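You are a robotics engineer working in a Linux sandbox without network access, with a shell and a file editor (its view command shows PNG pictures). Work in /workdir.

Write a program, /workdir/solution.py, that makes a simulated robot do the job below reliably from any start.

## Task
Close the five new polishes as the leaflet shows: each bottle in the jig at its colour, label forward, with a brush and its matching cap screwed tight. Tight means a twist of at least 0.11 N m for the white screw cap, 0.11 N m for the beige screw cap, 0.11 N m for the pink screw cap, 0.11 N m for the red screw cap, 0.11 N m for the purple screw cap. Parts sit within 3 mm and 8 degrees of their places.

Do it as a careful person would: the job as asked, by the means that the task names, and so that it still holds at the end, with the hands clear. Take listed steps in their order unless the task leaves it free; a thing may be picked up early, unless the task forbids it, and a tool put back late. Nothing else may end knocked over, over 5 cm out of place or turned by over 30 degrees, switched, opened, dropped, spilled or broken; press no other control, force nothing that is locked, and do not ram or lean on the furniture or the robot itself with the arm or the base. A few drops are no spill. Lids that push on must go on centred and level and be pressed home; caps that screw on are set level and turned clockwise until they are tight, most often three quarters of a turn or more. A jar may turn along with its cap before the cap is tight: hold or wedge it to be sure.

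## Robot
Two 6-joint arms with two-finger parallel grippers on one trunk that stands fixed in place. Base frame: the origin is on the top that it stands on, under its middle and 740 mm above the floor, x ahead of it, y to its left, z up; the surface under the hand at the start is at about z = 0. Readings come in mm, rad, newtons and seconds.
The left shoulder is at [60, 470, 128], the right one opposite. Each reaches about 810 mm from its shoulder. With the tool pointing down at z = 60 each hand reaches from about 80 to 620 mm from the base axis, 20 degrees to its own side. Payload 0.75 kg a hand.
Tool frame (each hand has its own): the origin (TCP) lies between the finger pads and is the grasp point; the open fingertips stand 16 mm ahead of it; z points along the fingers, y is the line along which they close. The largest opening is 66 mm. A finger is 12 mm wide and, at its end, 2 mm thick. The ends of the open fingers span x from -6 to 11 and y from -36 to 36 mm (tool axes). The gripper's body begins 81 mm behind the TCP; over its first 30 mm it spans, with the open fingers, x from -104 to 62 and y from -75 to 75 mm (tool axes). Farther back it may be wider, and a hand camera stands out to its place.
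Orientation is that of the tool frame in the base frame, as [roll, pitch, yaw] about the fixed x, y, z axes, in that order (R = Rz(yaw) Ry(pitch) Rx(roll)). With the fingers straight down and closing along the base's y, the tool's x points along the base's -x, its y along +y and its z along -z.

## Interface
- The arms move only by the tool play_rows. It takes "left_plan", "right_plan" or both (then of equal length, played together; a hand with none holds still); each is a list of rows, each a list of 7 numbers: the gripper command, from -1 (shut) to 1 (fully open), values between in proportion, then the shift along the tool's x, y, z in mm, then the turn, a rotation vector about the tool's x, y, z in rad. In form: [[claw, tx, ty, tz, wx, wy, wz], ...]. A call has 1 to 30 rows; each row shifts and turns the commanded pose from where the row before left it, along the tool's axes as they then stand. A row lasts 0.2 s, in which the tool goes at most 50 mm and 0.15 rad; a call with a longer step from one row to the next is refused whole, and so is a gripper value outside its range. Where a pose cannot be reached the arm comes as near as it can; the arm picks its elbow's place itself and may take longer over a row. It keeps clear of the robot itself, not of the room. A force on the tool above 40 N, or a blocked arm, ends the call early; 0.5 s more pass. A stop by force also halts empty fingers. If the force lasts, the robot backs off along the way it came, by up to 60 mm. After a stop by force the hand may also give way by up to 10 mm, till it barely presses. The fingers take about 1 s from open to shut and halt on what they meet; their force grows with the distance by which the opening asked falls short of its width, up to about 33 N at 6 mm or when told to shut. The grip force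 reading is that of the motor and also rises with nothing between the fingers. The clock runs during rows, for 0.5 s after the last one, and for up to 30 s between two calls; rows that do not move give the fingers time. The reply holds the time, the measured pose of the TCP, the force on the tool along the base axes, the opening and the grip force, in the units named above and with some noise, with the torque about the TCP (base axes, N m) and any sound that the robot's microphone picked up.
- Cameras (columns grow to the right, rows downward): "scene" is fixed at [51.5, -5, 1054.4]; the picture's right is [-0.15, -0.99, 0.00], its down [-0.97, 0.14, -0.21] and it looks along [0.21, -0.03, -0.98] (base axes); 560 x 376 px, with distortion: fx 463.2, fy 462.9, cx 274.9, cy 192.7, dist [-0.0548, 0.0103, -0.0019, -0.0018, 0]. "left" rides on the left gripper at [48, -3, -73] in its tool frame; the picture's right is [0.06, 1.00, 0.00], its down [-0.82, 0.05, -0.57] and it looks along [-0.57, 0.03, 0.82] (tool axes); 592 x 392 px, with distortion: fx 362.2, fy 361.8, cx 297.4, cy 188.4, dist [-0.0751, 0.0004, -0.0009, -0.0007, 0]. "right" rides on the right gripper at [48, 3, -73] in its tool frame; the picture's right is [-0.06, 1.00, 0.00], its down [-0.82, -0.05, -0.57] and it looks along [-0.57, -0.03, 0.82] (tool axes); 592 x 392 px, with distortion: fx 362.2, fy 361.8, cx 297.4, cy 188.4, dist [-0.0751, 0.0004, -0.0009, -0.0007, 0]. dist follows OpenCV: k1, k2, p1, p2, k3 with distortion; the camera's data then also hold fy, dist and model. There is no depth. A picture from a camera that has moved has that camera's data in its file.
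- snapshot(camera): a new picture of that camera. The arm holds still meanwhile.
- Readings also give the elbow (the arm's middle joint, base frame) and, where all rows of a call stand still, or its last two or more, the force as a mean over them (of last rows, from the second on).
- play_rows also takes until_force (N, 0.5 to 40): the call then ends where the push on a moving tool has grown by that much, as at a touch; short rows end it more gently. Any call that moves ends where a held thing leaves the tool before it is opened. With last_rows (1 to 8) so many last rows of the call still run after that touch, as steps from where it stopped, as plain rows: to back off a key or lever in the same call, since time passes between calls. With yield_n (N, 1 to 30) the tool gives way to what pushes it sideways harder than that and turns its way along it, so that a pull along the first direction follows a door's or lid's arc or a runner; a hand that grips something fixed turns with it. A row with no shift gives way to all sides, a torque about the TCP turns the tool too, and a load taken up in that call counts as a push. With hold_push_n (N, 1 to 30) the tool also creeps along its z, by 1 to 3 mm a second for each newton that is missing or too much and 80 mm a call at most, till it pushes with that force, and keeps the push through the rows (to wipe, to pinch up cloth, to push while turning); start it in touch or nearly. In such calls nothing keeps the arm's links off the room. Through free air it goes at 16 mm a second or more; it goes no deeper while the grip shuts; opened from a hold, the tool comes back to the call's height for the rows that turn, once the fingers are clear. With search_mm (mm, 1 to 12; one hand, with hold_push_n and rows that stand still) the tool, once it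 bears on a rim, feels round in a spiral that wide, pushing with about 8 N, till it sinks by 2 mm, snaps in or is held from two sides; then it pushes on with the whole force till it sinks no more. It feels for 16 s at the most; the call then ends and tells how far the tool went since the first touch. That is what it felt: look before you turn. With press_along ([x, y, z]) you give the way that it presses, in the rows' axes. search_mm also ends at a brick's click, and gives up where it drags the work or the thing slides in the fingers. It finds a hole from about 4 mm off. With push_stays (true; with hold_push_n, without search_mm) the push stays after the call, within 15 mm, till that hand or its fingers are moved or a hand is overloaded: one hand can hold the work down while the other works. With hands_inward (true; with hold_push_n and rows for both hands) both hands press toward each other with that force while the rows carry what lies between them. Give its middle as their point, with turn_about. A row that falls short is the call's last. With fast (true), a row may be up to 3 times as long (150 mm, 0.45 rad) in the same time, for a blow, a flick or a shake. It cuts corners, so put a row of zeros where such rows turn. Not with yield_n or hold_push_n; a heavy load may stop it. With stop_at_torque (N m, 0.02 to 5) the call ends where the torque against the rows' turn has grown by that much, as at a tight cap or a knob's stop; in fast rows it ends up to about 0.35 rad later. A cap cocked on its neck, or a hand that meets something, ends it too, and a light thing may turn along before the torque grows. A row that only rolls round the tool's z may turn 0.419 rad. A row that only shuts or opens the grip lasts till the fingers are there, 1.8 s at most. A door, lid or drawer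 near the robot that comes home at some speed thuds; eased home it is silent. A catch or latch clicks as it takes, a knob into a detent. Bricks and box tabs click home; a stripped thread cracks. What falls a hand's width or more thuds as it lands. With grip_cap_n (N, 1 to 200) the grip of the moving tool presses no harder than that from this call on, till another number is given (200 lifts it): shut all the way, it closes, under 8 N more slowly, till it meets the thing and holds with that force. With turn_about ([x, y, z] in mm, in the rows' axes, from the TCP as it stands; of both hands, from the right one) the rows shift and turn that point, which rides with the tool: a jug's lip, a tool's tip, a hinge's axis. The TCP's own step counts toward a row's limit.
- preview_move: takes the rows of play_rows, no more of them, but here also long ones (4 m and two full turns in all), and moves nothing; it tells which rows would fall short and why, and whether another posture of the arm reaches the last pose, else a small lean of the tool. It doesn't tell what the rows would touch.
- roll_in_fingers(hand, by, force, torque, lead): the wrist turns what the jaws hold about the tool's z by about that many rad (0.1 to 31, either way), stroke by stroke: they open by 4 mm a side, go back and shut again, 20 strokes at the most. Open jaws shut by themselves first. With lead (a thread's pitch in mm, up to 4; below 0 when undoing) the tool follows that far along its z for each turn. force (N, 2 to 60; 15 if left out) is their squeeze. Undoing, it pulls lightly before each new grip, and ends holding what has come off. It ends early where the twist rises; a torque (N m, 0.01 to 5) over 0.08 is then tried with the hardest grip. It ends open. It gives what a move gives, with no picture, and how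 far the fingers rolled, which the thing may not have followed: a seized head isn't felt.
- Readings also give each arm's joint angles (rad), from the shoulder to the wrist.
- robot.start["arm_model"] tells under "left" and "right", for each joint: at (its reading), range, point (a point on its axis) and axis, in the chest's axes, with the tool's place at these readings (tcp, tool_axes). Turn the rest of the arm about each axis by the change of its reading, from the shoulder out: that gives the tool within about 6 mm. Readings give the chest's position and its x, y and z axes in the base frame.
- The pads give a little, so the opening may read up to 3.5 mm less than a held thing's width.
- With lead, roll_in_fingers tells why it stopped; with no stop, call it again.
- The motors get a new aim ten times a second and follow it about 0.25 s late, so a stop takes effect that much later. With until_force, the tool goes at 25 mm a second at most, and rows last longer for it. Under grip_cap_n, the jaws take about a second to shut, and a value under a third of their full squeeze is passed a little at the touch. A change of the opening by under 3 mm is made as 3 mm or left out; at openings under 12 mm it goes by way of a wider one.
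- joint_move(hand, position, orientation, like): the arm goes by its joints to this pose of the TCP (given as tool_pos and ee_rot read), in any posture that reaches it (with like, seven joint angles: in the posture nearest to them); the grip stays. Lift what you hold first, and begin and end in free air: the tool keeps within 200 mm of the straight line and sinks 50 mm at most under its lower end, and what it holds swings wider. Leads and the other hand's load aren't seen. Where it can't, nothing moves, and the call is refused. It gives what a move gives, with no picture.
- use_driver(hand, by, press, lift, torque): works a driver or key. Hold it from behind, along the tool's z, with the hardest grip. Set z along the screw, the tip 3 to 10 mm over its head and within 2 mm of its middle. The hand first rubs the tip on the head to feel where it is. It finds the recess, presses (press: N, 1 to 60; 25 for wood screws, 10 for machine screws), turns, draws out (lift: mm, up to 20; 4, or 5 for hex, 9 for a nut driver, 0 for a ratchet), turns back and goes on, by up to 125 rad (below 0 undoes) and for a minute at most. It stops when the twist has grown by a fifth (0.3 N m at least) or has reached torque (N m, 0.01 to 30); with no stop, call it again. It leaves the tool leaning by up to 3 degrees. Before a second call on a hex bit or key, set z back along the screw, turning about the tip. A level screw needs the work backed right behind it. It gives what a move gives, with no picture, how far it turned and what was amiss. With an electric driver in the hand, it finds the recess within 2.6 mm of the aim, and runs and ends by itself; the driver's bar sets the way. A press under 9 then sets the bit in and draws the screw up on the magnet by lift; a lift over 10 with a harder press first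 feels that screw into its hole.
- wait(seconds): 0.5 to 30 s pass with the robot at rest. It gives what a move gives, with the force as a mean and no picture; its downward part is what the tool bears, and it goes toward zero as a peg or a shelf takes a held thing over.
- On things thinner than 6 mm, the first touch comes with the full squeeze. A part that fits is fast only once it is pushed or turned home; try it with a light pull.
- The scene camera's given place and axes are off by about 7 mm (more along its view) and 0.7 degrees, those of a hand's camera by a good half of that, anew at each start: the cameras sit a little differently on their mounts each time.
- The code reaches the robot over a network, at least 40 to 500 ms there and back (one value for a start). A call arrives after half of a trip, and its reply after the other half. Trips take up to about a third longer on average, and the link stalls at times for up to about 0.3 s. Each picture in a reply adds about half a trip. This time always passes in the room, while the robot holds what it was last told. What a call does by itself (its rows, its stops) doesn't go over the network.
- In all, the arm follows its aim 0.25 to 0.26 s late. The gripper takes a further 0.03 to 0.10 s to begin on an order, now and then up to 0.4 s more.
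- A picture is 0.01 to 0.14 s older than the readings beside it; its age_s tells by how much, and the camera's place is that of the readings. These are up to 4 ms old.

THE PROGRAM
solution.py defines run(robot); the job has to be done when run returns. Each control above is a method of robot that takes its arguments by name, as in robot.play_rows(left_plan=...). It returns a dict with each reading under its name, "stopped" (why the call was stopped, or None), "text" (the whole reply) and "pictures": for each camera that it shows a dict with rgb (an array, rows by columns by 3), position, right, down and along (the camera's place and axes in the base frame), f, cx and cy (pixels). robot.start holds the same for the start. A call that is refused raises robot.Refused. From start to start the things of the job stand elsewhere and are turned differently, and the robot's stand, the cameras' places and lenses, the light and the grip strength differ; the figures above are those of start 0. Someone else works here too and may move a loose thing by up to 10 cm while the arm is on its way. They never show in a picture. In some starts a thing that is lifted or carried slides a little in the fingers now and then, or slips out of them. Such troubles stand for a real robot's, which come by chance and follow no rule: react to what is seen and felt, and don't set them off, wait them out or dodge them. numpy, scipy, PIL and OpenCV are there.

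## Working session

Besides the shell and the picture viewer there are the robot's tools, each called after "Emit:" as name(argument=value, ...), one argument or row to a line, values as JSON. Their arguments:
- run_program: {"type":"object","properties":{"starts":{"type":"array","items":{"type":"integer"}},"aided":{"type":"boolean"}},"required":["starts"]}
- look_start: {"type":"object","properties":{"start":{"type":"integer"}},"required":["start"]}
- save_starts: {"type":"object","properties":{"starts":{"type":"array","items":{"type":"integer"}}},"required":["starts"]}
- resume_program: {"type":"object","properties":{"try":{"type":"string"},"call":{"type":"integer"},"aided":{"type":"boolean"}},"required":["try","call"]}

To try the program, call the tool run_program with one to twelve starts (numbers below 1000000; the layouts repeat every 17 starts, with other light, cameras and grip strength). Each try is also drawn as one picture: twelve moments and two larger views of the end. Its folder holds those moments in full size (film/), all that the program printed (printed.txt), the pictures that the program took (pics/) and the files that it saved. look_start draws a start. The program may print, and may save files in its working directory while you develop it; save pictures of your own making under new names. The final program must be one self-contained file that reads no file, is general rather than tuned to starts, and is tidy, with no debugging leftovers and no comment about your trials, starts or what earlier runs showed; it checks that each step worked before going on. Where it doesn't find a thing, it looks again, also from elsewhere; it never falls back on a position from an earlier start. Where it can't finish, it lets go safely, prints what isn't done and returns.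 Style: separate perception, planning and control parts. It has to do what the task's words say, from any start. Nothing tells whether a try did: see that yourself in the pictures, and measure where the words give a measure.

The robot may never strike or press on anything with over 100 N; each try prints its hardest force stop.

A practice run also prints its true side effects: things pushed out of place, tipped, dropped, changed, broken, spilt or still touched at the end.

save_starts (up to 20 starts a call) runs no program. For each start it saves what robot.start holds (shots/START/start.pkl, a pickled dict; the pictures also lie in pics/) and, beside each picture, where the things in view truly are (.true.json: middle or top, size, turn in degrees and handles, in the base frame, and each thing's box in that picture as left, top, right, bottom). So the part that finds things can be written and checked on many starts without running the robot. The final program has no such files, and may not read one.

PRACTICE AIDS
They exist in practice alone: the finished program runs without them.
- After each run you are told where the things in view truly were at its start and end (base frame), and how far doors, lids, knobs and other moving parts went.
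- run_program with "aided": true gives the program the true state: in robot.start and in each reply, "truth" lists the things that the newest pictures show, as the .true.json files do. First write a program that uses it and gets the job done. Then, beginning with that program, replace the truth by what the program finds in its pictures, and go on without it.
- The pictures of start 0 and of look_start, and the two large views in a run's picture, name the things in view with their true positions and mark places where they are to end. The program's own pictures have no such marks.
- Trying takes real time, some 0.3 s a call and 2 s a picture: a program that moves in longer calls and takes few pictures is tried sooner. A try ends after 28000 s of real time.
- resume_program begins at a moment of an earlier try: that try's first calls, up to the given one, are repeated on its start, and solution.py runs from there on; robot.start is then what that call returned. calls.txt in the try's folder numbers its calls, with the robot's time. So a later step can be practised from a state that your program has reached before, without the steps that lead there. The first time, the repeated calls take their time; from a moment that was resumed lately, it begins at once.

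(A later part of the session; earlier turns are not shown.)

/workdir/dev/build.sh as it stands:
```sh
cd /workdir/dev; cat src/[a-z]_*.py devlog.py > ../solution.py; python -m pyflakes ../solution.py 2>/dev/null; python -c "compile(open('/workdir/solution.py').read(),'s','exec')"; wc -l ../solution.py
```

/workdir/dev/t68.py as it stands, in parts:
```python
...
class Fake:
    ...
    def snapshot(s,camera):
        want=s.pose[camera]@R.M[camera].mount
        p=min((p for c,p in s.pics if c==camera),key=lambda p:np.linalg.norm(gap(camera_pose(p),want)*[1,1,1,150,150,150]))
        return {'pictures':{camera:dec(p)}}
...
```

```bash
cd /workdir; grep -n "BOTTLES = \|BRUSHES = \|CAPS = " -A4 dev/src/b_shapes.py; sed -n 1,156p dev/src/b_shapes.py | grep -n "POCKET\|JIG" ; for f in runs/02[5-9]_*/out.txt runs/03[0-2]_*/out.txt; do awk -v f=$f '/MOVE/{m=$0} /descend/{d=$0} /FELT/{ if (m ~ /bottle/) {print f; print "   " m; print "   " d; print "   " $0; getline; print "   " $0; getline; print "   " $0}}' $f; done | cut -c1-330
```

```text
140:BOTTLES = Kind("bottle", BOTTLE, core(9, (8, 19, 30)), likeness=0.6, square=True,
141-               sections=((14, 0, 37), (6.3, 37, 51)), rests=((0, 25.5), (90, 14)), steady=2,
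142-               pinches=((27, 7), (29, 5)), end_pinches=((12, 5),), leans=tuple(range(-50, 51, 10)),
143-               seat=10.0, entry=14.0, sunk=14.0)
144:BRUSHES = Kind("brush", BRUSH, core(0.5, (3, 6.5, 10)), likeness=0.7, square=False,
145-               sections=((2, 0, 40.5), (5.7, 40.5, 51)), rests=((84, 4.4), (0, 25.5)), steady=1,
146-               pinches=((47, 4), (48, 3), (45.5, 1)), end_pinches=(), leans=tuple(range(-95, 96, 5)),
147-               seat=20.5, entry=40.5, sunk=40.5)
148:CAPS = Kind("cap", CAP, core(7, (5, 16, 27)), likeness=0.7, square=False,
149-            sections=((10.9, 0, 32),), rests=((0, 16), (90, 10.9), (72, 12)), steady=2,
150-            pinches=((21, 5), (21, 3)), end_pinches=((6, 4), (26, 4)), leans=tuple(range(-140, 141, 5)),
151-            seat=55.0, entry=16.5, sunk=-1.0)
152-STEM = core(0.3, range(16, 50, 4))
60:JIG_SIZE = np.array([269.6, 71.8, 24.0])
61:POCKET_PITCH, POCKET_HALF = 54.0, 16.0
62:POCKETS = np.array([[(i - 2) * POCKET_PITCH, 6.0, 10.0] for i in range(5)])
63:DOTS = POCKETS * [1, 0, 0] + [0, -23.0, 24.35]
64:JIG = np.vstack([marking(rectangle(*JIG_SIZE[:2] / 2, JIG_SIZE[Z], 4), step=4)]
65:                + [marking(rectangle(POCKET_HALF, POCKET_HALF, JIG_SIZE[Z]) + pocket * [1, 1, 0]) for pocket in POCKETS]
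runs/025_start100014/out.txt
   [226] MOVE beige bottle 1 left  -0.0 0.0 1.0 True 3.0 [292.6  268.18  35.03]
   [260]    descend 0.0 2.6/15.4(+2.3,2N) 4.9/15.2(+6.0,13N) [ 0.8  0.7 -0.2]
   [261]   FELT [-0.95 -0.24  1.77] 0, 0.0], [0.0, 0.0, 1.0]] stopped in row 2 (left hand): it sank and bears again, or is held from two sides; the commanded pose is now the measured one
   [263]    descend 0.0 0.4/1.4(+1.6,7N) 0.4/1.5(+3.7,12N) [-0.1  0.1  0. ]
   [267]   SEAT beige bottle [-0.3  -0.26  1.04] 0.86
runs/025_start100017/out.txt
   [258] MOVE white bottle 0 left  -0.0 0.0 0.0 True 3.0 [263.73 366.12  34.23]
   [302]    descend 0.0 2.7/14.7(+2.1,6N) 4.7/13.2(+5.5,8N) [ 0.2  0.4 -0.4]
   [303]   FELT [ 6.45 -0.46 10.03] nce the first touch: [1.8, -0.9, -3.1] chest position: [0.0, 0.2, 127.9] chest axes: [[1.0, 0.0, 0.0001], [0.0, 1.0, 0.0001], [-0.0001, -0.0001, 1.0]]
   [304]    descend 0.0 3.5/11.2(+4.5,8N) [ 0.6  1.  -0. ]
   [305]   FELT [ 3.82 -0.85 10.48] ft tool went since the first touch: [1.0, 0.2, -0.8] chest position: [0.0, 0.2, 127.9] chest axes: [[1.0, 0.0, 0.0], [0.0, 1.0, 0.0], [0.0, 0.0, 1.0]]
runs/025_start100017/out.txt
   [258] MOVE white bottle 0 left  -0.0 0.0 0.0 True 3.0 [263.73 366.12  34.23]
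   [324]    descend 0.0 1.0/13.4(+0.9,1N) 1.5/12.5(+3.6,6N) 5.9/9.3(+4.6,11N) [ 0.3  0.7 -0.4]
   [325]   FELT [11.97 -0.74  4.9 ] t tool went since the first touch: [6.5, -0.2, -4.3] chest position: [0.0, 0.2, 127.9] chest axes: [[1.0, 0.0, 0.0], [0.0, 1.0, 0.0], [0.0, 0.0, 1.0]]
   [326]    descend 0.0 11.8/5.4(+5.4,11N) [ 0.5  0.6 -0.8]
   [327]    !! stopped in row 2 (left hand): it sank and bears again, or is held from two  []
runs/025_start100017/out.txt
   [258] MOVE white bottle 0 left  -0.0 0.0 0.0 True 3.0 [263.73 366.12  34.23]
   [324]    descend 0.0 1.0/13.4(+0.9,1N) 1.5/12.5(+3.6,6N) 5.9/9.3(+4.6,11N) [ 0.3  0.7 -0.4]
   [327]   FELT [11.93 -0.24  4.9 ] 0, 0.0], [0.0, 0.0, 1.0]] stopped in row 2 (left hand): it sank and bears again, or is held from two sides; the commanded pose is now the measured one
   [328]    descend 0.0 10.6/6.8(+6.8,6N) [ 1.   1.8 -0.8]
   [329] SETBACK in carry the white bottle does not go in
runs/025_start25/out.txt
   [81] MOVE purple bottle 4 left  -0.0 0.0 0.0 True 3.0 [227.43 257.27  34.3 ]
   [107]    descend 0.0 0.9/17.7(+3.6,0N) 1.2/14.0(+4.4,2N) 0.8/11.5(+2.1,3N) 0.3/13.5(+5.9,-0N) [ 0.5  0.1 -0.2]
   [108]   FELT [-0.73  0.05  0.8 ] 0, 0.0], [0.0, 0.0, 1.0]] stopped in row 2 (left hand): it sank and bears again, or is held from two sides; the commanded pose is now the measured one
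   [108]    descend 0.0 [0.2 0.1 0.5]
   [112]   SEAT purple bottle [ 0.16 -0.6   0.73] 0.82
runs/025_start28/out.txt
   [155] MOVE pink bottle 2 left  -0.0 0.0 0.0 True 2.9 [268.42 278.48  34.48]
   [180]    descend 0.0 1.0/10.7(-1.2,-0N) 0.4/9.6(+2.5,-0N) 0.7/7.5(+5.2,1N) [ 0.8  0.4 -0.1]
   [181]   FELT [ 0.77 -1.16  0.83] went since the first touch: [0.3, -0.3, -0.5] chest position: [0.1, 0.2, 127.9] chest axes: [[1.0, 0.0, 0.0001], [0.0, 1.0, 0.0], [-0.0001, 0.0, 1.0]]
   [181]    descend 0.0 [ 2.5 -0.   0.2]
   [185]   SEAT pink bottle [ 0.34 -0.86  0.66] 0.91
runs/025_start28/out.txt
   [228] MOVE white bottle 0 left  -0.0 0.0 0.0 True 3.0 [267.87 217.31  34.34]
   [254]    descend 0.0 0.9/14.1(+1.1,1N) 0.6/13.1(+3.7,5N) 0.6/13.1(+8.1,10N) [-0.1 -0.3 -0.4]
   [255]   FELT [-0.13 -0.33  0.63] 0, 0.0], [0.0, 0.0, 1.0]] stopped in row 2 (left hand): it sank and bears again, or is held from two sides; the commanded pose is now the measured one
   [255]    descend 0.0 [-0.6 -0.8 -0.2]
   [259]   SEAT white bottle [ 0.59 -0.63  1.24] 0.82
runs/027_start100022/out.txt
   [227] MOVE white bottle 0 left  -0.0 0.0 0.0 True 3.0 [268.24 217.51  34.33]
   [254]    descend 0.0 0.6/14.5(+2.0,1N) 0.8/14.4(+4.8,8N) [-0.4 -0.5  0. ]
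   [255]   FELT [-0.27  0.2   1.46] 0, 0.0], [0.0, 0.0, 1.0]] stopped in row 2 (left hand): it sank and bears again, or is held from two sides; the commanded pose is now the measured one
   [258]    descend 0.0 0.1/1.3(+1.8,4N) 0.2/1.5(+4.1,6N) 0.1/1.6(+6.1,10N) [ 1.4  0.8 -0.1]
   [262]   SEAT white bottle [ 0.19 -0.06  1.24] 0.92
runs/027_start40/out.txt
   [194] MOVE beige bottle 1 left  -0.0 0.0 0.0 True 3.0 [317.57 322.49  34.23]
   [221]    descend 0.0 1.2/15.4(+1.4,2N) 1.3/15.3(+3.8,9N) [-0.  -0.  -0.2]
   [222]   FELT [-0.1  -0.05  2.29] 0, 0.0], [0.0, 0.0, 1.0]] stopped in row 2 (left hand): it sank and bears again, or is held from two sides; the commanded pose is now the measured one
   [224]    descend 0.0 0.3/2.3(+2.3,8N) 0.3/2.3(+4.6,14N) [-0.5 -0.4 -0.2]
   [228]   SEAT beige bottle [ 0.04 -0.69  0.95] 0.91
runs/027_start53/out.txt
   [81] MOVE purple bottle 4 left  -0.0 0.0 0.0 True 3.0 [226.59 259.22  34.48]
   [108]    descend 0.0 0.7/13.9(+0.5,0N) 0.9/10.1(+0.8,-0N) 1.0/6.9(+0.2,0N) 0.8/9.6(+6.1,-2N) [0.8 0.2 0. ]
   [109]   FELT [-0.11 -0.48  1.16] ent since the first touch: [-0.3, 0.5, -1.8] chest position: [0.0, -0.2, 128.0] chest axes: [[1.0, 0.0, 0.0001], [0.0, 1.0, 0.0], [-0.0001, 0.0, 1.0]]
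   [111]    descend 0.0 0.5/1.2(+2.0,8N) 0.5/1.2(+4.0,11N) [ 0.4 -0.  -0.1]
   [115]   SEAT purple bottle [-0.41  0.35  0.36] 0.9
runs/028_start100024/out.txt
   [386] MOVE purple bottle 4 left  -50.0 50.0 39.0 True 2.5 [148.96  97.84  14.15]
   [417]    descend 0.0 1.5/14.3(+1.6,3N) 2.7/14.1(+4.5,11N) [ 0.6  0.5 -0.2]
   [418]   FELT [-0.83 -0.65  0.48] 0, 0.0], [0.0, 0.0, 1.0]] stopped in row 2 (left hand): it sank and bears again, or is held from two sides; the commanded pose is now the measured one
   [418]    descend 0.0 [ 0.4 -0.6  0.4]
   [422]   SEAT purple bottle [-0.03  0.53  0.81] 0.69
runs/028_start100029/out.txt
   [535] MOVE red bottle 3 left  50.0 50.0 40.0 True 2.5 [405.02 158.99  13.99]
   [567]    descend 0.0 1.8/14.5(+2.7,2N) 2.4/14.4(+7.4,7N) [0.6 0.5 0.2]
   [568]   FELT [0.51 0.39 0.88] 0, 0.0], [0.0, 0.0, 1.0]] stopped in row 2 (left hand): it sank and bears again, or is held from two sides; the commanded pose is now the measured one
   [568]    descend 0.0 [0.3 1.3 0.6]
   [572]   SEAT red bottle [0.03 0.32 0.52] 0.94
runs/028_start100030/out.txt
   [229] MOVE pink bottle 2 left  -0.0 0.0 0.0 True 3.0 [282.25 196.55  26.07]
   [259]    descend 0.0 2.7/15.7(+2.6,1N) 2.5/14.9(+5.8,6N) [ 0.2  0.1 -0. ]
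   [260]   FELT [-0.75  0.8   1.01] 0, 0.0], [0.0, 0.0, 1.0]] stopped in row 2 (left hand): it sank and bears again, or is held from two sides; the commanded pose is now the measured one
   [262]    descend 0.0 0.3/1.0(+2.0,13N) 0.3/1.0(+4.0,13N) [0.2 0.1 0.1]
   [266]   SEAT pink bottle [-0.25 -0.3   0.97] 0.9
runs/028_start100032/out.txt
   [146] MOVE purple bottle 4 right  40.0 40.0 50.0 True 2.5 [ 90.45 182.4   13.53]
   [172]    descend 0.0 0.2/13.4(-0.5,2N) 1.2/12.7(+3.8,8N) [-0.3  0.   0. ]
   [173]   FELT [ 0.68 -0.3   0.04] , 0.0], [0.0, 0.0, 1.0]] stopped in row 2 (right hand): it sank and bears again, or is held from two sides; the commanded pose is now the measured one
   [173]    descend 0.0 [-0.2  0.1  0.2]
   [177]   SEAT purple bottle [0.39 0.34 0.67] 0.94
runs/028_start100032/out.txt
   [321] MOVE beige bottle 1 right  30.0 30.0 60.0 True 2.2 [ 89.05 180.39  13.56]
   [351]    descend 0.0 1.0/13.3(+1.4,5N) 1.0/13.1(+4.2,14N) [-0.3 -0.   0.3]
   [352]   FELT [ 0.68 -0.75  0.43] , 0.0], [0.0, 0.0, 1.0]] stopped in row 2 (right hand): it sank and bears again, or is held from two sides; the commanded pose is now the measured one
   [352]    descend 0.0 [0.  0.2 0.7]
   [356]   SEAT beige bottle [0.15 0.57 1.96] 0.89
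runs/028_start100033/out.txt
   [194] MOVE red bottle 3 left  -0.0 0.0 0.0 True 3.0 [356.9  371.42  34.42]
   [221]    descend 0.0 1.3/14.9(+2.7,5N) 1.3/14.8(+7.5,15N) [ 0.1  0.2 -0.1]
   [222]   FELT [-0.64 -0.97  1.41] 0, 0.0], [0.0, 0.0, 1.0]] stopped in row 2 (left hand): it sank and bears again, or is held from two sides; the commanded pose is now the measured one
   [224]    descend 0.0 1.1/1.4(+2.0,7N) 1.3/1.3(+3.9,14N) [ 0.4 -0.1 -0.3]
   [228]   SEAT red bottle [ 0.16 -0.69  0.96] 0.85
runs/028_start100033/out.txt
   [296] MOVE beige bottle 1 left  -0.0 0.0 0.0 True 3.0 [352.15 251.94  26.38]
   [323]    descend 0.0 1.8/14.8(+1.8,7N) 1.7/14.4(+6.3,17N) [ 0.2  0.3 -0.2]
   [324]   FELT [-0.11 -0.54  1.21] 0, 0.0], [0.0, 0.0, 1.0]] stopped in row 2 (left hand): it sank and bears again, or is held from two sides; the commanded pose is now the measured one
   [326]    descend 0.0 0.6/1.2(+2.0,8N) 0.6/1.1(+3.9,14N) [0.1 0.  0. ]
   [330]   SEAT beige bottle [ 0.04 -0.54  1.31] 0.83
runs/028_start100039/out.txt
   [223] MOVE red bottle 3 left  20.0 20.0 20.0 True 2.8 [320.1  233.81  34.81]
   [255]    descend 0.0 1.9/13.6(+1.4,-0N) 0.4/16.1(+7.0,-1N) [ 0.5  0.1 -0.1]
   [256]   FELT [ 0.92 -1.15 -0.03] .0], [-0.0001, 0.0, 1.0]] stopped in row 2 (left hand): it sank and bears again, or is held from two sides; the commanded pose is now the measured one
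   [256]    descend 0.0 [0.7 0.2 0.3]
   [260]   SEAT red bottle [ 0.6  -0.81  1.89] 1.0
runs/028_start100039/out.txt
   [263] MOVE pink bottle 2 left  -10.0 10.0 10.0 True 2.9 [267.98 278.58  34.6 ]
   [292]    descend 0.0 1.0/7.7(-1.9,-0N) 0.8/9.6(+5.8,-2N) [ 0.4 -0.1 -0.1]
   [293]   FELT [-0.78  0.13  0.85]  tool went since the first touch: [-1.6, 1.0, -0.3] chest position: [0.1, -0.1, 128.0] chest axes: [[1.0, 0.0, 0.0], [0.0, 1.0, 0.0], [0.0, 0.0, 1.0]]
   [293]    descend 0.0 [ 0.7  1.  -0.3]
   [297]   SEAT pink bottle [-0.96  0.86  0.62] 0.79
runs/028_start62/out.txt
   [81] MOVE purple bottle 4 right  -30.0 30.0 30.0 True 2.5 [268.61 154.67  34.34]
   [110]    descend 0.0 2.1/13.8(+1.6,4N) 3.3/13.6(+4.4,11N) [-0.8  0.7 -0.2]
   [111]   FELT [-0.32  0.8  -0.08] , 0.0], [0.0, 0.0, 1.0]] stopped in row 2 (right hand): it sank and bears again, or is held from two sides; the commanded pose is now the measured one
   [111]    descend 0.0 [-0.8 -0.1  1.4]
   [115]   SEAT purple bottle [-0.15 -0.28  0.3 ] 0.75
runs/028_start62/out.txt
   [154] MOVE pink bottle 2 left  -10.0 10.0 10.0 True 2.9 [268.47 278.92  34.46]
   [183]    descend 0.0 0.9/14.3(+1.5,1N) 0.8/13.5(+3.9,4N) 0.8/13.5(+8.4,9N) [-0.3 -0.2 -0.2]
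   [184]   FELT [0.38 0.02 0.79] 0, 0.0], [0.0, 0.0, 1.0]] stopped in row 2 (left hand): it sank and bears again, or is held from two sides; the commanded pose is now the measured one
   [184]    descend 0.0 [-0.7 -0.6  0.6]
   [188]   SEAT pink bottle [ 0.49 -0.26  1.  ] 0.84
runs/028_start62/out.txt
   [188] MOVE beige bottle 1 left  -0.0 0.0 0.0 True 3.0 [316.9  154.73  34.05]
   [216]    descend 0.0 0.8/13.8(+2.0,-1N) 1.0/13.4(+4.2,3N) 1.4/13.3(+8.5,9N) [0.3 0.4 0.3]
   [217]   FELT [ 0.13 -0.75  0.39] 0, 0.0], [0.0, 0.0, 1.0]] stopped in row 2 (left hand): it sank and bears again, or is held from two sides; the commanded pose is now the measured one
   [217]    descend 0.0 [ 0.5  0.4 -0.1]
   [221]   SEAT beige bottle [ 0.63 -0.32  1.41] 0.89
runs/029_start100023/out.txt
   [382] MOVE beige bottle 1 left  -0.0 0.0 0.0 True 3.0 [346.46 159.41  26.53]
   [412]    descend 0.0 3.2/14.7(+2.3,8N) 5.3/14.3(+6.8,14N) [ 1.3  0.2 -0. ]
   [413]   FELT [-1.49  0.34  0.8 ] 0, 0.0], [0.0, 0.0, 1.0]] stopped in row 2 (left hand): it sank and bears again, or is held from two sides; the commanded pose is now the measured one
   [413]    descend 0.0 [ 0.6 -0.2  0.2]
   [417]   SEAT beige bottle [-0.29  0.82  0.85] 0.9
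runs/029_start100025/out.txt
   [201] MOVE red bottle 3 left  -0.0 0.0 0.0 True 3.0 [250.73 265.61  33.77]
   [231]    descend 0.0 1.4/15.6(+1.9,-0N) 0.5/11.3(-0.5,0N) 0.6/13.2(+5.7,2N) [ 0.7  0.1 -0.1]
   [232]   FELT [-0.27 -0.43  0.51] 0, 0.0], [0.0, 0.0, 1.0]] stopped in row 2 (left hand): it sank and bears again, or is held from two sides; the commanded pose is now the measured one
   [232]    descend 0.0 [-0.1 -0.1 -0.2]
   [236]   SEAT red bottle [-0.68 -0.53  0.75] 0.92
runs/029_start100039/out.txt
   [394] MOVE white bottle 0 right  50.0 50.0 40.0 True 1.8 [317.48  46.22  38.43]
   [423]    descend 0.0 2.3/18.7(+5.1,-1N) [-0.5  0.1  0. ]
   [424]   FELT [ 0.71  9.34 14.09] ht tool went since the first touch: [0.1, 3.1, 0.1] chest position: [0.1, -0.1, 128.0] chest axes: [[1.0, 0.0, 0.0], [0.0, 1.0, 0.0], [0.0, 0.0, 1.0]]
   [425]    descend 0.0 4.7/14.5(+5.1,8N) [-1.   0.7 -1. ]
   [426]    !! stopped in row 2 (right hand): it sank and bears again, or is held from two []
runs/029_start100039/out.txt
   [394] MOVE white bottle 0 right  50.0 50.0 40.0 True 1.8 [317.48  46.22  38.43]
   [423]    descend 0.0 2.3/18.7(+5.1,-1N) [-0.5  0.1  0. ]
   [426]   FELT [-0.43  0.09  0.93] , 0.0], [0.0, 0.0, 1.0]] stopped in row 2 (right hand): it sank and bears again, or is held from two sides; the commanded pose is now the measured one
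   [427]    descend 0.0 0.4/0.7(+1.8,1N) [-0.3 -0.1  0.1]
   [431]   SEAT white bottle [0.19 0.31 0.84] 0.9
runs/029_start200002/out.txt
   [202] MOVE beige bottle 1 left  -0.0 0.0 0.0 True 3.0 [249.32 202.82  34.14]
   [232]    descend 0.0 1.9/16.8(+2.4,0N) 0.6/13.5(+3.4,1N) 0.5/13.5(+4.4,9N) [-0.6 -0.1 -0. ]
   [233]   FELT [-0.29 -0.38  1.21] 0, 0.0], [0.0, 0.0, 1.0]] stopped in row 2 (left hand): it sank and bears again, or is held from two sides; the commanded pose is now the measured one
   [236]    descend 0.0 0.7/0.9(+1.7,2N) 0.7/1.0(+3.8,4N) 0.7/1.1(+5.8,8N) [1.  0.4 0. ]
   [240]   SEAT beige bottle [-0.47  0.44  1.06] 0.88
runs/030_start204/out.txt
   [81] MOVE purple bottle 4 left  -20.0 20.0 20.0 True 2.8 [272.55 210.21  34.66]
   [118]    descend 0.0 0.5/15.0(+0.5,-2N) 0.9/12.4(+2.4,-0N) 1.4/12.5(+4.3,9N) [ 0.  -0.1 -0.5]
   [119]   FELT [-0.47 -0.66 -0.03] 0, 0.0], [0.0, 0.0, 1.0]] stopped in row 2 (left hand): it sank and bears again, or is held from two sides; the commanded pose is now the measured one
   [119]    descend 0.0 [ 1.6 -0.3 -0.1]
   [123]   SEAT purple bottle [-0.17  0.07  0.8 ] 0.8
runs/030_start204/out.txt
   [130] MOVE red bottle 3 left  -10.0 10.0 10.0 True 2.9 [320.19 268.62  34.03]
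   [154]    descend 0.0 0.6/14.3(+1.0,3N) 0.6/12.3(+2.7,11N) [-0.1  0.  -0.2]
   [155]   FELT [-0.55  0.07 -0.09] 0, 0.0], [0.0, 0.0, 1.0]] stopped in row 2 (left hand): it sank and bears again, or is held from two sides; the commanded pose is now the measured one
   [155]    descend 0.0 [-0.  -0.1  0.6]
   [159]   SEAT red bottle [0.11 0.29 1.12] 0.82
runs/030_start205/out.txt
   [81] MOVE purple bottle 4 left  -20.0 20.0 20.0 True 2.6 [275.91 206.04  33.91]
   [109]    descend 0.0 0.0/10.7(-0.7,-1N) 0.3/6.3(-0.8,-1N) 0.0/5.8(+2.7,-1N) 1.2/5.9(+5.7,1N) [ 0.5  0.2 -0.5]
   [110]   FELT [-1.57  0.11 -0.69] went since the first touch: [-2.0, 1.7, -1.4] chest position: [0.2, 0.0, 128.0] chest axes: [[1.0, 0.0, 0.0001], [0.0, 1.0, 0.0], [-0.0001, 0.0, 1.0]]
   [110]    descend 0.0 [ 1.2 -0.4  1.4]
   [114]   SEAT purple bottle [-2.16 -0.01 -0.4 ] 0.67
runs/030_start205/out.txt
   [129] MOVE red bottle 3 left  -10.0 10.0 10.0 True 2.9 [310.82 295.39  33.83]
   [157]    descend 0.0 0.2/14.2(+0.7,-1N) 1.2/14.3(+4.8,-0N) 1.2/13.0(+8.2,5N) [ 1.2  0.8 -0.1]
   [158]   FELT [ 0.78 -1.37  0.5 ] 0, 0.0], [0.0, 0.0, 1.0]] stopped in row 2 (left hand): it sank and bears again, or is held from two sides; the commanded pose is now the measured one
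   [158]    descend 0.0 [2.1 1.5 0.4]
   [162]   SEAT red bottle [-1.51  1.59  0.39] 0.86
runs/030_start206/out.txt
   [123] MOVE red bottle 3 left  -0.0 0.0 0.0 True 3.0 [301.67 317.14  34.41]
   [150]    descend 0.0 2.9/15.2(+3.5,7N) 4.2/15.1(+7.2,14N) [ 0.8  0.7 -0.1]
   [151]   FELT [-0.04  0.56  1.91] 0, 0.0], [0.0, 0.0, 1.0]] stopped in row 2 (left hand): it sank and bears again, or is held from two sides; the commanded pose is now the measured one
   [154]    descend 0.0 0.0/1.1(+1.2,5N) 0.1/1.1(+3.2,5N) 0.1/1.1(+5.2,10N) [0.  0.2 0.3]
   [158]   SEAT red bottle [ 0.12 -0.14  0.57] 0.91
runs/030_start207/out.txt
   [81] MOVE purple bottle 4 left  -0.0 0.0 0.0 True 3.0 [225.73 255.56  34.78]
   [112]    descend 0.0 1.6/13.2(-0.6,-0N) 0.4/14.5(+5.7,-2N) [ 0.1 -0.1  0. ]
   [113]   FELT [ 0.34 -0.2   0.29] 0, 0.0], [0.0, 0.0, 1.0]] stopped in row 2 (left hand): it sank and bears again, or is held from two sides; the commanded pose is now the measured one
   [113]    descend 0.0 [-0.7 -0.4  0.5]
   [117]   SEAT purple bottle [ 0.3  -0.28  0.05] 0.85
runs/030_start209/out.txt
   [169] MOVE pink bottle 2 left  -0.0 0.0 0.0 True 3.0 [304.74 430.56  34.03]
   [194]    descend 0.0 1.5/14.2(+2.7,8N) [ 0.1  0.1 -0.4]
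   [195]   FELT [ 0.06 -0.26  1.18] 0, 0.0], [0.0, 0.0, 1.0]] stopped in row 2 (left hand): it sank and bears again, or is held from two sides; the commanded pose is now the measured one
   [197]    descend 0.0 0.3/1.1(+1.9,6N) 0.4/1.1(+3.9,11N) [ 0.2  0.3 -0. ]
   [201]   SEAT pink bottle [ 0.19 -0.43  1.17] 0.94
runs/030_start213/out.txt
   [239] MOVE red bottle 3 left  -0.0 0.0 0.0 True 3.0 [345.38 287.08  33.38]
   [268]    descend 0.0 1.6/14.2(+2.4,-0N) 1.7/14.1(+7.0,5N) [1.  0.7 0.2]
   [269]   FELT [-0.6  -0.27  1.19] 0, 0.0], [0.0, 0.0, 1.0]] stopped in row 2 (left hand): it sank and bears again, or is held from two sides; the commanded pose is now the measured one
   [270]    descend 0.0 0.8/0.8(+1.6,5N) [0.4 0.1 0.1]
   [274]   SEAT red bottle [-0.43 -0.33  0.53] 0.91
runs/030_start215/out.txt
   [81] MOVE purple bottle 4 right  -30.0 30.0 30.0 True 2.6 [268.86 155.21  33.83]
   [108]    descend 0.0 0.3/14.2(+0.5,3N) 0.7/13.2(+3.7,14N) [-0.3  0.   0.3]
   [109]   FELT [-0.03  0.11  0.4 ] , 0.0], [0.0, 0.0, 1.0]] stopped in row 2 (right hand): it sank and bears again, or is held from two sides; the commanded pose is now the measured one
   [109]    descend 0.0 [-2.  -0.  -0.7]
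   [113]   SEAT purple bottle [ 0.33 -0.39  0.26] 0.75
runs/030_start215/out.txt
   [196] MOVE beige bottle 1 left  -0.0 0.0 1.0 True 3.0 [317.43 155.1   34.19]
   [225]    descend 0.0 2.0/14.0(+1.6,-1N) 2.4/14.2(+4.8,4N) 3.5/13.8(+9.2,11N) [ 0.3  0.5 -0.2]
   [226]   FELT [ 0.18 -1.    0.14] .0], [-0.0001, 0.0, 1.0]] stopped in row 2 (left hand): it sank and bears again, or is held from two sides; the commanded pose is now the measured one
   [226]    descend 0.0 [-0.5 -0.1  0.5]
   [230]   SEAT beige bottle [ 0.49 -0.4   1.06] 0.9
runs/031_start300000/out.txt
   [81] MOVE purple bottle 4 left  -20.0 20.0 20.0 True 2.6 [276.29 206.3   33.99]
   [112]    descend 0.0 1.7/17.2(+3.9,-1N) 1.8/13.9(+4.8,-0N) 1.8/13.9(+4.7,-0N) 2.8/13.8(+9.2,4N) [1.3 0.3 0.4]
   [113]   FELT [ 9.36  0.28 13.2 ] went since the first touch: [9.0, 3.2, -0.4] chest position: [0.1, -0.1, 127.8] chest axes: [[1.0, 0.0, 0.0001], [0.0, 1.0, 0.0], [-0.0001, 0.0, 1.0]]
   [114]    descend 0.0 9.2/13.1(+4.3,12N) [ 1.   0.4 -0.1]
   [115]   FELT [-0.09  0.93 13.56] went since the first touch: [-9.3, 1.0, 0.3] chest position: [0.1, -0.1, 127.8] chest axes: [[1.0, 0.0, 0.0001], [0.0, 1.0, 0.0], [-0.0001, 0.0, 1.0]]
runs/031_start300000/out.txt
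   [81] MOVE purple bottle 4 left  -20.0 20.0 20.0 True 2.6 [276.29 206.3   33.99]
   [134]    descend 0.0 0.4/14.1(+4.8,4N) 1.0/13.9(+9.3,6N) [ 1.   0.3 -0.2]
   [135]   FELT [-5.75 -5.4  13.63] nt since the first touch: [-6.0, -4.6, -0.1] chest position: [0.1, -0.1, 127.8] chest axes: [[1.0, 0.0, 0.0001], [0.0, 1.0, 0.0], [-0.0001, 0.0, 1.0]]
   [136]    descend 0.0 8.2/13.5(+4.4,15N) [1.  0.2 0.2]
   [137]   FELT [-8.61 -5.71 14.23]  tool went since the first touch: [-2.9, -1.0, 0.4] chest position: [0.1, -0.1, 127.8] chest axes: [[1.0, 0.0, 0.0], [0.0, 1.0, 0.0], [0.0, 0.0, 1.0]]
runs/031_start300000/out.txt
   [81] MOVE purple bottle 4 left  -20.0 20.0 20.0 True 2.6 [276.29 206.3   33.99]
   [154]    descend 0.0 1.2/17.7(+4.5,-0N) 2.0/14.0(+5.2,1N) 1.7/14.0(+4.7,3N) 3.5/14.0(+9.3,4N) [1.  0.3 0.1]
   [155]   FELT [-4.75 -1.59 13.86] t tool went since the first touch: [-4.8, 1.7, 0.1] chest position: [0.1, -0.1, 127.8] chest axes: [[1.0, 0.0, 0.0], [0.0, 1.0, 0.0], [0.0, 0.0, 1.0]]
   [156]    descend 0.0 5.4/13.9(+4.7,8N) [0.5 0.2 0. ]
   [157]   FELT [-3.68 -4.33 13.8 ] went since the first touch: [0.4, -1.2, 0.1] chest position: [0.1, -0.1, 127.8] chest axes: [[1.0, 0.0, 0.0001], [0.0, 1.0, 0.0], [-0.0001, 0.0, 1.0]]
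runs/031_start300008/out.txt
   [112] MOVE white bottle 0 left  -30.0 30.0 30.0 True 2.7 [274.63 271.12  33.99]
   [141]    descend 0.0 1.4/13.4(+1.9,2N) 1.2/12.9(+4.0,11N) [ 0.4  0.3 -0.1]
   [142]   FELT [ 0.63 -0.36 -0.37] 0, 0.0], [0.0, 0.0, 1.0]] stopped in row 2 (left hand): it sank and bears again, or is held from two sides; the commanded pose is now the measured one
   [142]    descend 0.0 [ 0.3  0.4 -2. ]
   [146]   SEAT white bottle [-0.34  0.35  0.55] 0.77
runs/032_start216/out.txt
   [184] MOVE red bottle 3 right  -50.0 50.0 40.0 True 2.5 [389.6  -39.88  13.76]
   [212]    descend 0.0 1.3/14.0(+1.5,-3N) 1.4/11.9(+2.5,-2N) 1.5/11.8(+6.5,6N) [-0.5  0.5 -0.5]
   [213]   FELT [ 0.25  0.44 -0.76] , 0.0], [0.0, 0.0, 1.0]] stopped in row 2 (right hand): it sank and bears again, or is held from two sides; the commanded pose is now the measured one
   [213]    descend 0.0 [-1.   2.  -0.2]
   [217]   SEAT red bottle [-0.26 -0.14  0.56] 0.66
runs/032_start218/out.txt
   [125] MOVE red bottle 3 left  -0.0 0.0 0.0 True 3.0 [250.55 265.15  33.18]
   [150]    descend 0.0 2.1/15.3(+3.6,1N) 1.8/13.4(+5.6,11N) [ 0.1  0.1 -0.4]
   [151]   FELT [-0.49  0.54  0.57] 0, 0.0], [0.0, 0.0, 1.0]] stopped in row 2 (left hand): it sank and bears again, or is held from two sides; the commanded pose is now the measured one
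   [151]    descend 0.0 [ 0.4 -0.1 -0.3]
   [155]   SEAT red bottle [-0.86  0.4   0.41] 0.92
runs/032_start220/out.txt
   [283] MOVE white bottle 0 left  -0.0 0.0 0.0 True 3.0 [219.98 318.08  34.01]
   [310]    descend 0.0 1.2/13.8(+0.1,1N) 1.0/13.5(+4.3,7N) [ 0.4  0.2 -0.2]
   [311]   FELT [-0.08 -0.75  0.76] 0, 0.0], [0.0, 0.0, 1.0]] stopped in row 2 (left hand): it sank and bears again, or is held from two sides; the commanded pose is now the measured one
   [311]    descend 0.0 [ 0.9  0.4 -0.2]
   [315]   SEAT white bottle [1.03 0.27 1.26] 0.84
runs/032_start233/out.txt
   [81] MOVE purple bottle 4 left  -0.0 0.0 0.0 True 3.0 [271.2  259.22  33.45]
   [113]    descend 0.0 0.9/13.5(+0.9,2N) 0.8/13.4(+4.4,8N) [-0.3 -0.1  0. ]
   [114]   FELT [ 0.37 -0.09  1.08] an, tilt: [-0.023, 1.061] stopped in row 2 (left hand): it sank and bears again, or is held from two sides; the commanded pose is now the measured one
   [115]    descend 0.0 0.3/0.8(+1.7,2N) [0.1 0.2 0.1]
   [119]   SEAT purple bottle [ 0.39 -0.47  0.9 ] 0.87
runs/032_start235/out.txt
   [81] MOVE purple bottle 4 left  -20.0 20.0 20.0 True 2.8 [177.44 203.33  34.33]
   [106]    descend 0.0 0.6/16.8(+3.3,-1N) 1.0/12.7(+3.5,-1N) 1.6/12.1(+3.6,1N) 1.6/12.1(+7.6,10N) [0.6 0.1 0.1]
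   [107]   FELT [-0.19 -1.28 -0.37] 0, 0.0], [0.0, 0.0, 1.0]] stopped in row 2 (left hand): it sank and bears again, or is held from two sides; the commanded pose is now the measured one
   [107]    descend 0.0 [ 0.7 -0.2  0.1]
   [111]   SEAT purple bottle [0.1  0.46 0.57] 0.75
```

```bash
cd /workdir/dev; sh build.sh
```

```text
2322 ../solution.py
```

Emit:
run_program(
  starts=[402,419],
  aided=true,
)

```text
start 402: the program ran to its end; ended at 1744 s after 922 calls; force stops 0; side effects: none; picture: runs/034_start402/film.png
truly, at the start (base frame, mm): capping jig middle [300.0, -50.0, 12.0], turned -90.0 degrees; square white bottle middle [274.0, 218.0, 34.0], turned -90.0 degrees; polish brush middle [353.0, -238.0, 38.0], turned -89.0 degrees; square beige bottle middle [323.0, 156.0, 34.0], turned -120.0 degrees; polish brush middle [353.0, -275.0, 38.0], turned -89.0 degrees; square pink bottle middle [274.0, 280.0, 34.0], turned -90.0 degrees; polish brush middle [354.0, -312.0, 38.0], turned -89.0 degrees; square red bottle middle [326.0, 235.0, 34.0], turned 139.0 degrees; polish brush middle [354.0, -349.0, 38.0], turned -89.0 degrees; square purple bottle middle [274.0, 156.0, 34.0], turned -90.0 degrees; polish brush middle [355.0, -386.0, 38.0], turned -89.0 degrees; white screw cap middle [285.0, -385.0, 19.0], turned 152.0 degrees; beige screw cap middle [161.0, -175.0, 11.0], turned 133.0 degrees; pink screw cap middle [163.0, -388.0, 11.0], turned 1.0 degrees; red screw cap middle [264.0, -247.0, 19.0], turned -20.0 degrees; purple screw cap middle [306.0, -301.0, 19.0], turned -27.0 degrees
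truly, at the end (base frame, mm): capping jig middle [300.0, -50.0, 12.0], turned -90.0 degrees; square white bottle middle [306.0, 58.0, 36.0], turned -92.0 degrees; square beige bottle middle [306.0, 4.0, 36.0], turned -92.0 degrees; square pink bottle middle [306.0, -50.0, 36.0], turned -92.0 degrees; square red bottle middle [306.0, -104.0, 36.0], turned -92.0 degrees; square purple bottle middle [306.0, -158.0, 36.0], turned -92.0 degrees; white screw cap middle [306.0, 58.0, 65.0], turned 145.0 degrees; beige screw cap middle [306.0, 4.0, 65.0], turned 120.0 degrees; pink screw cap middle [306.0, -50.0, 65.0], turned 58.0 degrees; red screw cap middle [306.0, -104.0, 65.0], turned 103.0 degrees; purple screw cap middle [306.0, -158.0, 65.0], turned 118.0 degrees; cap board middle [309.0, -314.0, 27.0], turned -89.0 degrees; bottle board middle [310.0, 218.0, 4.0], turned -90.0 degrees
white polish: closed
beige polish: closed
pink polish: closed
red polish: closed
purple polish: closed

start 419: the program ran to its end; ended at 1704 s after 930 calls; force stops 0; side effects: none; picture: runs/034_start419/film.png
truly, at the start (base frame, mm): capping jig middle [300.0, -50.0, 12.0], turned -90.0 degrees; square white bottle middle [274.0, 218.0, 34.0], turned -90.0 degrees; polish brush middle [353.0, -238.0, 38.0], turned -89.0 degrees; square beige bottle middle [323.0, 156.0, 34.0], turned -120.0 degrees; polish brush middle [353.0, -275.0, 38.0], turned -89.0 degrees; square pink bottle middle [274.0, 280.0, 34.0], turned -90.0 degrees; polish brush middle [354.0, -312.0, 38.0], turned -89.0 degrees; square red bottle middle [326.0, 235.0, 34.0], turned 139.0 degrees; polish brush middle [355.0, -349.0, 38.0], turned -89.0 degrees; square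 purple bottle middle [274.0, 156.0, 34.0], turned -90.0 degrees; polish brush middle [355.0, -386.0, 38.0], turned -89.0 degrees; white screw cap middle [285.0, -385.0, 19.0], turned 152.0 degrees; beige screw cap middle [161.0, -175.0, 11.0], turned 134.0 degrees; pink screw cap middle [163.0, -388.0, 11.0], turned 1.0 degrees; red screw cap middle [264.0, -247.0, 19.0], turned -20.0 degrees; purple screw cap middle [306.0, -301.0, 19.0], turned -27.0 degrees
truly, at the end (base frame, mm): capping jig middle [300.0, -50.0, 12.0], turned -90.0 degrees; square white bottle middle [306.0, 58.0, 36.0], turned -92.0 degrees; square beige bottle middle [306.0, 4.0, 36.0], turned -92.0 degrees; square pink bottle middle [306.0, -50.0, 36.0], turned -92.0 degrees; polish brush middle [306.0, 5.0, 45.0], turned 162.0 degrees; square red bottle middle [306.0, -104.0, 36.0], turned -92.0 degrees; polish brush middle [306.0, -50.0, 45.0], turned 149.0 degrees; square purple bottle middle [306.0, -158.0, 36.0], turned -92.0 degrees; white screw cap middle [306.0, 58.0, 65.0], turned 144.0 degrees; beige screw cap middle [306.0, 4.0, 65.0], turned 117.0 degrees; pink screw cap middle [306.0, -50.0, 65.0], turned 52.0 degrees; red screw cap middle [306.0, -104.0, 65.0], turned 120.0 degrees; purple screw cap middle [306.0, -158.0, 65.0], turned 102.0 degrees; cap board middle [308.0, -314.0, 27.0], turned -89.0 degrees; bottle board middle [310.0, 218.0, 4.0], turned -90.0 degrees
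setback: the right arm was stopped: stopped in row 5 (right hand): the held thing left the tool; the commanded pose is now the measured one
setback: the purple bottle did not get to its place
white polish: closed
beige polish: closed
pink polish: closed
red polish: closed
purple polish: closed
```

```bash
cd /workdir; cat > solution.py <<'E'
def run(robot):
    print(robot.start["text"][:1500])
    for cam in ("left",):
        r = robot.snapshot(camera=cam)
        for t in r.get("truth", []):
            if "pink bottle" in str(t) or "jig" in str(t):
                print(t)
E
grep -n "pink" runs/034_start402/out.txt | head -30
```

```text
35:[76]   evidence pink bottle [ 0.    0.   -0.14  0.  ] False
36:[76]   found pink bottle [268.5  278.48  34.42] 0.81
37:[76]   evidence pink cap [0. 3.] True
38:[76]   found pink cap [ 158.47 -389.78   11.33] 1.08
92:[125]   follow pink bottle 0 True 0.0 [0.06 0.11 0.16] [ 0.04  0.18  0.07  0.02 -0.   -2.35] 0.74
93:[125]   evidence pink bottle [ 0.   -1.6  -0.11  0.  ] False
98:[127]   follow pink bottle 1 True 0.0 [-0.03  0.16 -0.19] [ 0.06  0.16 -0.01  0.06 -0.05 -0.41] 0.82
99:[127]   evidence pink bottle [ 0.  -2.  -0.1  0. ] False
132:[164]   follow pink bottle 2 False 0.0 [0.01 0.08 0.03] [ 0.04 -0.02 -0.03  0.01 -0.06  1.2 ] 0.81
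133:[164]   evidence pink bottle [ 0.   -2.   -1.47  1.6 ] True
134:[164] MOVE pink bottle 2 left  -10.0 10.0 10.0 True 2.9 [268.53 278.83  34.43]
136:[167]   follow pink bottle 3 False 0.0 [ 0.12  0.06 -0.04] [ 0.1   0.48  0.63 -0.1   0.03  1.14] 0.86
139:[170]   follow pink bottle 4 False 0.0 [-0.04  0.01  0.01] [-0.11  0.16  0.35 -0.11  0.02  0.32] 0.81
141:[176]   gripped pink bottle 27.6 [-0.78 -0.06 -0.66  0.36  0.06  0.06]
142:[176]   LOST pink bottle [268.61 278.9   34.4 ]
144:[178]   HOLD pink bottle [ 0.31 -0.22 -0.24 -0.05 -0.34  0.01]  [-0.9859, 0.0, -0.1674, 7.6056, -0.0, 1.0, 0.0, 0.0, 0.1674, 0.0, -0.9859, 35.483]
147:[181]   HOLD pink bottle [ 0.65 -0.18  1.84  0.11  0.17 -0.06]  [-0.9869, -0.0001, -0.1614, 7.752, 0.0, 1.0, -0.0009, -0.1994, 0.1614, -0.0009, -0.9869, 35.2688]
152:[183]   HOLD pink bottle [ 0.63 -0.17  1.87  0.14  0.23 -0.07]  [-0.9869, -0.0001, -0.1614, 7.752, 0.0, 1.0, -0.0009, -0.1994, 0.1614, -0.0009, -0.9869, 35.2688]
157:[187]   HOLD pink bottle [ 0.76 -0.08  2.27  0.06 -0.17 -0.07]  [-0.9869, -0.0001, -0.1614, 7.752, 0.0, 1.0, -0.0009, -0.1994, 0.1614, -0.0009, -0.9869, 35.2688]
161:[196]   SEAT pink bottle [0.37 0.07 0.9 ] 0.82
162:[199]   LABEL pink bottle [1.6 0.  0.  0. ] 2.2 0.99
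327:[416]   follow pink cap 0 True 90.0 [-0.07  0.08  0.28] [-0.24  0.23  0.23 -0.02 -0.   -2.12] 1.08
328:[416]   evidence pink cap [0. 3.] True
482:[658]   follow pink cap 0 True 90.0 [ 0.25 -0.35  0.7 ] [-0.01 -0.12 -0.44 -0.   -0.   -0.14] 1.13
483:[658]   evidence pink cap [3. 0.] True
484:[660]   follow pink cap 1 True 90.0 [ 0.05 -0.04 -0.18] [-0.11 -0.04 -0.67 -0.   -0.   -0.07] 1.14
485:[660]   evidence pink cap [3. 0.] True
486:[660] MOVE pink cap 2 right NARROW 50.0 130.0 40.0 False 1.8 [ 158.69 -390.09   12.13]
487:[663]   follow pink cap 2 False 90.0 [-0.02 -0.03 -0.69] [ 0.01  0.11  0.11 -0.03 -0.   -0.24] 1.07
489:[666]   follow pink cap 3 False 89.0 [-0.1  -0.18  0.14] [-0.17 -0.2   0.23 -0.   -0.   -0.03] 1.06
```

Emit:
resume_program(
  try="033_start402",
  call=225,
  aided=true,
)

```text
start 402: the program ran to its end; ended at 452 s after 1 calls; force stops 0; side effects: pb pink is still touched; picture: runs/035_start402/film.png
truly, at the start (base frame, mm): capping jig middle [300.0, -50.0, 12.0], turned -90.0 degrees; square white bottle middle [274.0, 218.0, 34.0], turned -90.0 degrees; polish brush middle [353.0, -238.0, 38.0], turned -89.0 degrees; square beige bottle middle [323.0, 156.0, 34.0], turned -120.0 degrees; polish brush middle [353.0, -275.0, 38.0], turned -89.0 degrees; square pink bottle middle [274.0, 280.0, 34.0], turned -90.0 degrees; polish brush middle [354.0, -312.0, 38.0], turned -89.0 degrees; square red bottle middle [326.0, 235.0, 34.0], turned 139.0 degrees; polish brush middle [354.0, -349.0, 38.0], turned -89.0 degrees; square purple bottle middle [274.0, 156.0, 34.0], turned -90.0 degrees; polish brush middle [355.0, -386.0, 38.0], turned -89.0 degrees; white screw cap middle [285.0, -385.0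, 19.0], turned 152.0 degrees; beige screw cap middle [161.0, -175.0, 11.0], turned 133.0 degrees; pink screw cap middle [163.0, -388.0, 11.0], turned 1.0 degrees; red screw cap middle [264.0, -247.0, 19.0], turned -20.0 degrees; purple screw cap middle [306.0, -301.0, 19.0], turned -27.0 degrees
truly, at the end (base frame, mm): capping jig middle [300.0, -50.0, 12.0], turned -90.0 degrees; square white bottle middle [274.0, 218.0, 34.0], turned -90.0 degrees; polish brush middle [353.0, -238.0, 38.0], turned -89.0 degrees; square beige bottle middle [323.0, 156.0, 34.0], turned -120.0 degrees; square pink bottle middle [309.0, -50.0, 45.0], turned -90.0 degrees; square red bottle middle [306.0, -104.0, 36.0], turned -90.0 degrees; polish brush middle [354.0, -349.0, 38.0], turned -89.0 degrees; square purple bottle middle [307.0, -158.0, 36.0], turned -90.0 degrees; polish brush middle [355.0, -386.0, 38.0], turned -89.0 degrees; white screw cap middle [285.0, -385.0, 19.0], turned 152.0 degrees; beige screw cap middle [161.0, -175.0, 11.0], turned 133.0 degrees; pink screw cap middle [163.0, -388.0, 11.0], turned 1.0 degrees; red screw cap middle [264.0, -247.0, 19.0], turned -20.0 degrees; purple screw cap middle [306.0, -301.0, 19.0], turned -27.0 degrees; polish batch leaflet middle [564.0, -62.0, 133.0], turned -93.0 degrees; cap board middle [311.0, -313.0, 27.0], turned -89.0 degrees
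t: 451.9
left_tool_pos: [307.9, -62.8, 55.6]
left_ee_rot: [-3.11, 0.003, 3.094]
left_force: [6.5, -10.9, 9.4]
left_mean force: [6.25, -9.79, 8.35]
left_moment: [0.44, 0.24, -0.03]
left_opening: 27.0
left_grasp_force: 21.4
left_joint angles: [1.131, 0.977, 0.0, 0.562, 0.012, 1.573, 1.082]
left_elbow: [180.1, 214.9, 246.1]
right_tool_pos: [252.9, -436.5, 219.4]
right_ee_rot: [3.119, -0.009, -3.129]
right_force: [0.1, -0.4, 0.3]
right_mean force: [0.06, 0.18, 0.04]
right_moment: [-0.04, -0.03, 0.0]
right_opening: 65.5
right_grasp_force: 0.1
right_joint angles: [0.148, -0.539, 0.0, 2.1, 0.023, 1.588, 0.134]
right_elbow: [-42.1, -485.0, 416.1]
left joints allow a turn about the tool's z of: [4.014, -1.92]
chest position: [-0.1, 0.1, 128.1]
chest axes: [[1.0, 0.0, 0.0001], [0.0, 1.0, 0.0], [-0.0001, 0.0, 1.0]]
{'name': 'capping jig', 'centre': [300.0, -50.0, 12.0], 'size': [270.0, 72.0, 24.0], 'yaw': -90.0, 'tilt': 0, 'foot_top_z': [0.0, 24.0]}
{'name': 'square pink bottle', 'centre': [309.0, -50.0, 45.0], 'size': [28.0, 28.0, 51.0], 'yaw': -90.0, 'tilt': 17, 'foot_top_z': [16.0, 74.0]}
```

Emit:
resume_program(
  try="033_start402",
  call=231,
  aided=true,
)

```text
start 402: the program ran to its end; ended at 483 s after 1 calls; force stops 0; side effects: pb pink is still touched; picture: runs/036_start402/film.png
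truly, at the start (base frame, mm): capping jig middle [300.0, -50.0, 12.0], turned -90.0 degrees; square white bottle middle [274.0, 218.0, 34.0], turned -90.0 degrees; polish brush middle [353.0, -238.0, 38.0], turned -89.0 degrees; square beige bottle middle [323.0, 156.0, 34.0], turned -120.0 degrees; polish brush middle [353.0, -275.0, 38.0], turned -89.0 degrees; square pink bottle middle [274.0, 280.0, 34.0], turned -90.0 degrees; polish brush middle [354.0, -312.0, 38.0], turned -89.0 degrees; square red bottle middle [326.0, 235.0, 34.0], turned 139.0 degrees; polish brush middle [354.0, -349.0, 38.0], turned -89.0 degrees; square purple bottle middle [274.0, 156.0, 34.0], turned -90.0 degrees; polish brush middle [355.0, -386.0, 38.0], turned -89.0 degrees; white screw cap middle [285.0, -385.0, 19.0], turned 152.0 degrees; beige screw cap middle [161.0, -175.0, 11.0], turned 133.0 degrees; pink screw cap middle [163.0, -388.0, 11.0], turned 1.0 degrees; red screw cap middle [264.0, -247.0, 19.0], turned -20.0 degrees; purple screw cap middle [306.0, -301.0, 19.0], turned -27.0 degrees
truly, at the end (base frame, mm): capping jig middle [300.0, -50.0, 12.0], turned -90.0 degrees; square white bottle middle [274.0, 218.0, 34.0], turned -90.0 degrees; polish brush middle [353.0, -238.0, 38.0], turned -89.0 degrees; square beige bottle middle [323.0, 156.0, 34.0], turned -120.0 degrees; square pink bottle middle [311.0, -50.0, 42.0], turned -90.0 degrees; square red bottle middle [306.0, -104.0, 36.0], turned -90.0 degrees; polish brush middle [354.0, -349.0, 38.0], turned -89.0 degrees; square purple bottle middle [307.0, -158.0, 36.0], turned -90.0 degrees; polish brush middle [355.0, -386.0, 38.0], turned -89.0 degrees; white screw cap middle [285.0, -385.0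, 19.0], turned 152.0 degrees; beige screw cap middle [161.0, -175.0, 11.0], turned 133.0 degrees; pink screw cap middle [163.0, -388.0, 11.0], turned 1.0 degrees; red screw cap middle [264.0, -247.0, 19.0], turned -20.0 degrees; purple screw cap middle [306.0, -301.0, 19.0], turned -27.0 degrees; polish batch leaflet middle [564.0, -62.0, 133.0], turned -93.0 degrees; cap board middle [311.0, -313.0, 27.0], turned -89.0 degrees
t: 482.1
left_tool_pos: [310.0, -63.4, 51.0]
left_ee_rot: [-3.117, -0.002, 3.096]
left_force: [9.9, -11.2, 8.2]
left_mean force: [10.03, -10.75, 7.63]
left_moment: [0.18, 0.23, 0.04]
left_opening: 27.0
left_grasp_force: 21.4
left_joint angles: [1.127, 1.005, 0.0, 0.525, 0.014, 1.59, 1.082]
left_elbow: [182.1, 211.9, 239.1]
right_tool_pos: [252.8, -436.6, 219.6]
right_ee_rot: [3.119, -0.009, -3.129]
right_force: [-0.1, -0.5, 0.3]
right_mean force: [-0.2, 0.09, 0.04]
right_moment: [-0.03, -0.02, 0.0]
right_opening: 65.5
right_grasp_force: 0.1
right_joint angles: [0.147, -0.539, 0.0, 2.1, 0.023, 1.588, 0.134]
right_elbow: [-42.1, -485.0, 416.1]
left joints allow a turn about the tool's z of: [4.014, -1.92]
chest position: [-0.1, 0.1, 128.1]
chest axes: [[1.0, 0.0, 0.0001], [0.0, 1.0, 0.0], [-0.0001, 0.0, 1.0]]
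{'name': 'capping jig', 'centre': [300.0, -50.0, 12.0], 'size': [270.0, 72.0, 24.0], 'yaw': -90.0, 'tilt': 0, 'foot_top_z': [0.0, 24.0]}
{'name': 'square pink bottle', 'centre': [311.0, -50.0, 42.0], 'size': [28.0, 28.0, 51.0], 'yaw': -90.0, 'tilt': 28, 'foot_top_z': [13.0, 71.0]}
```

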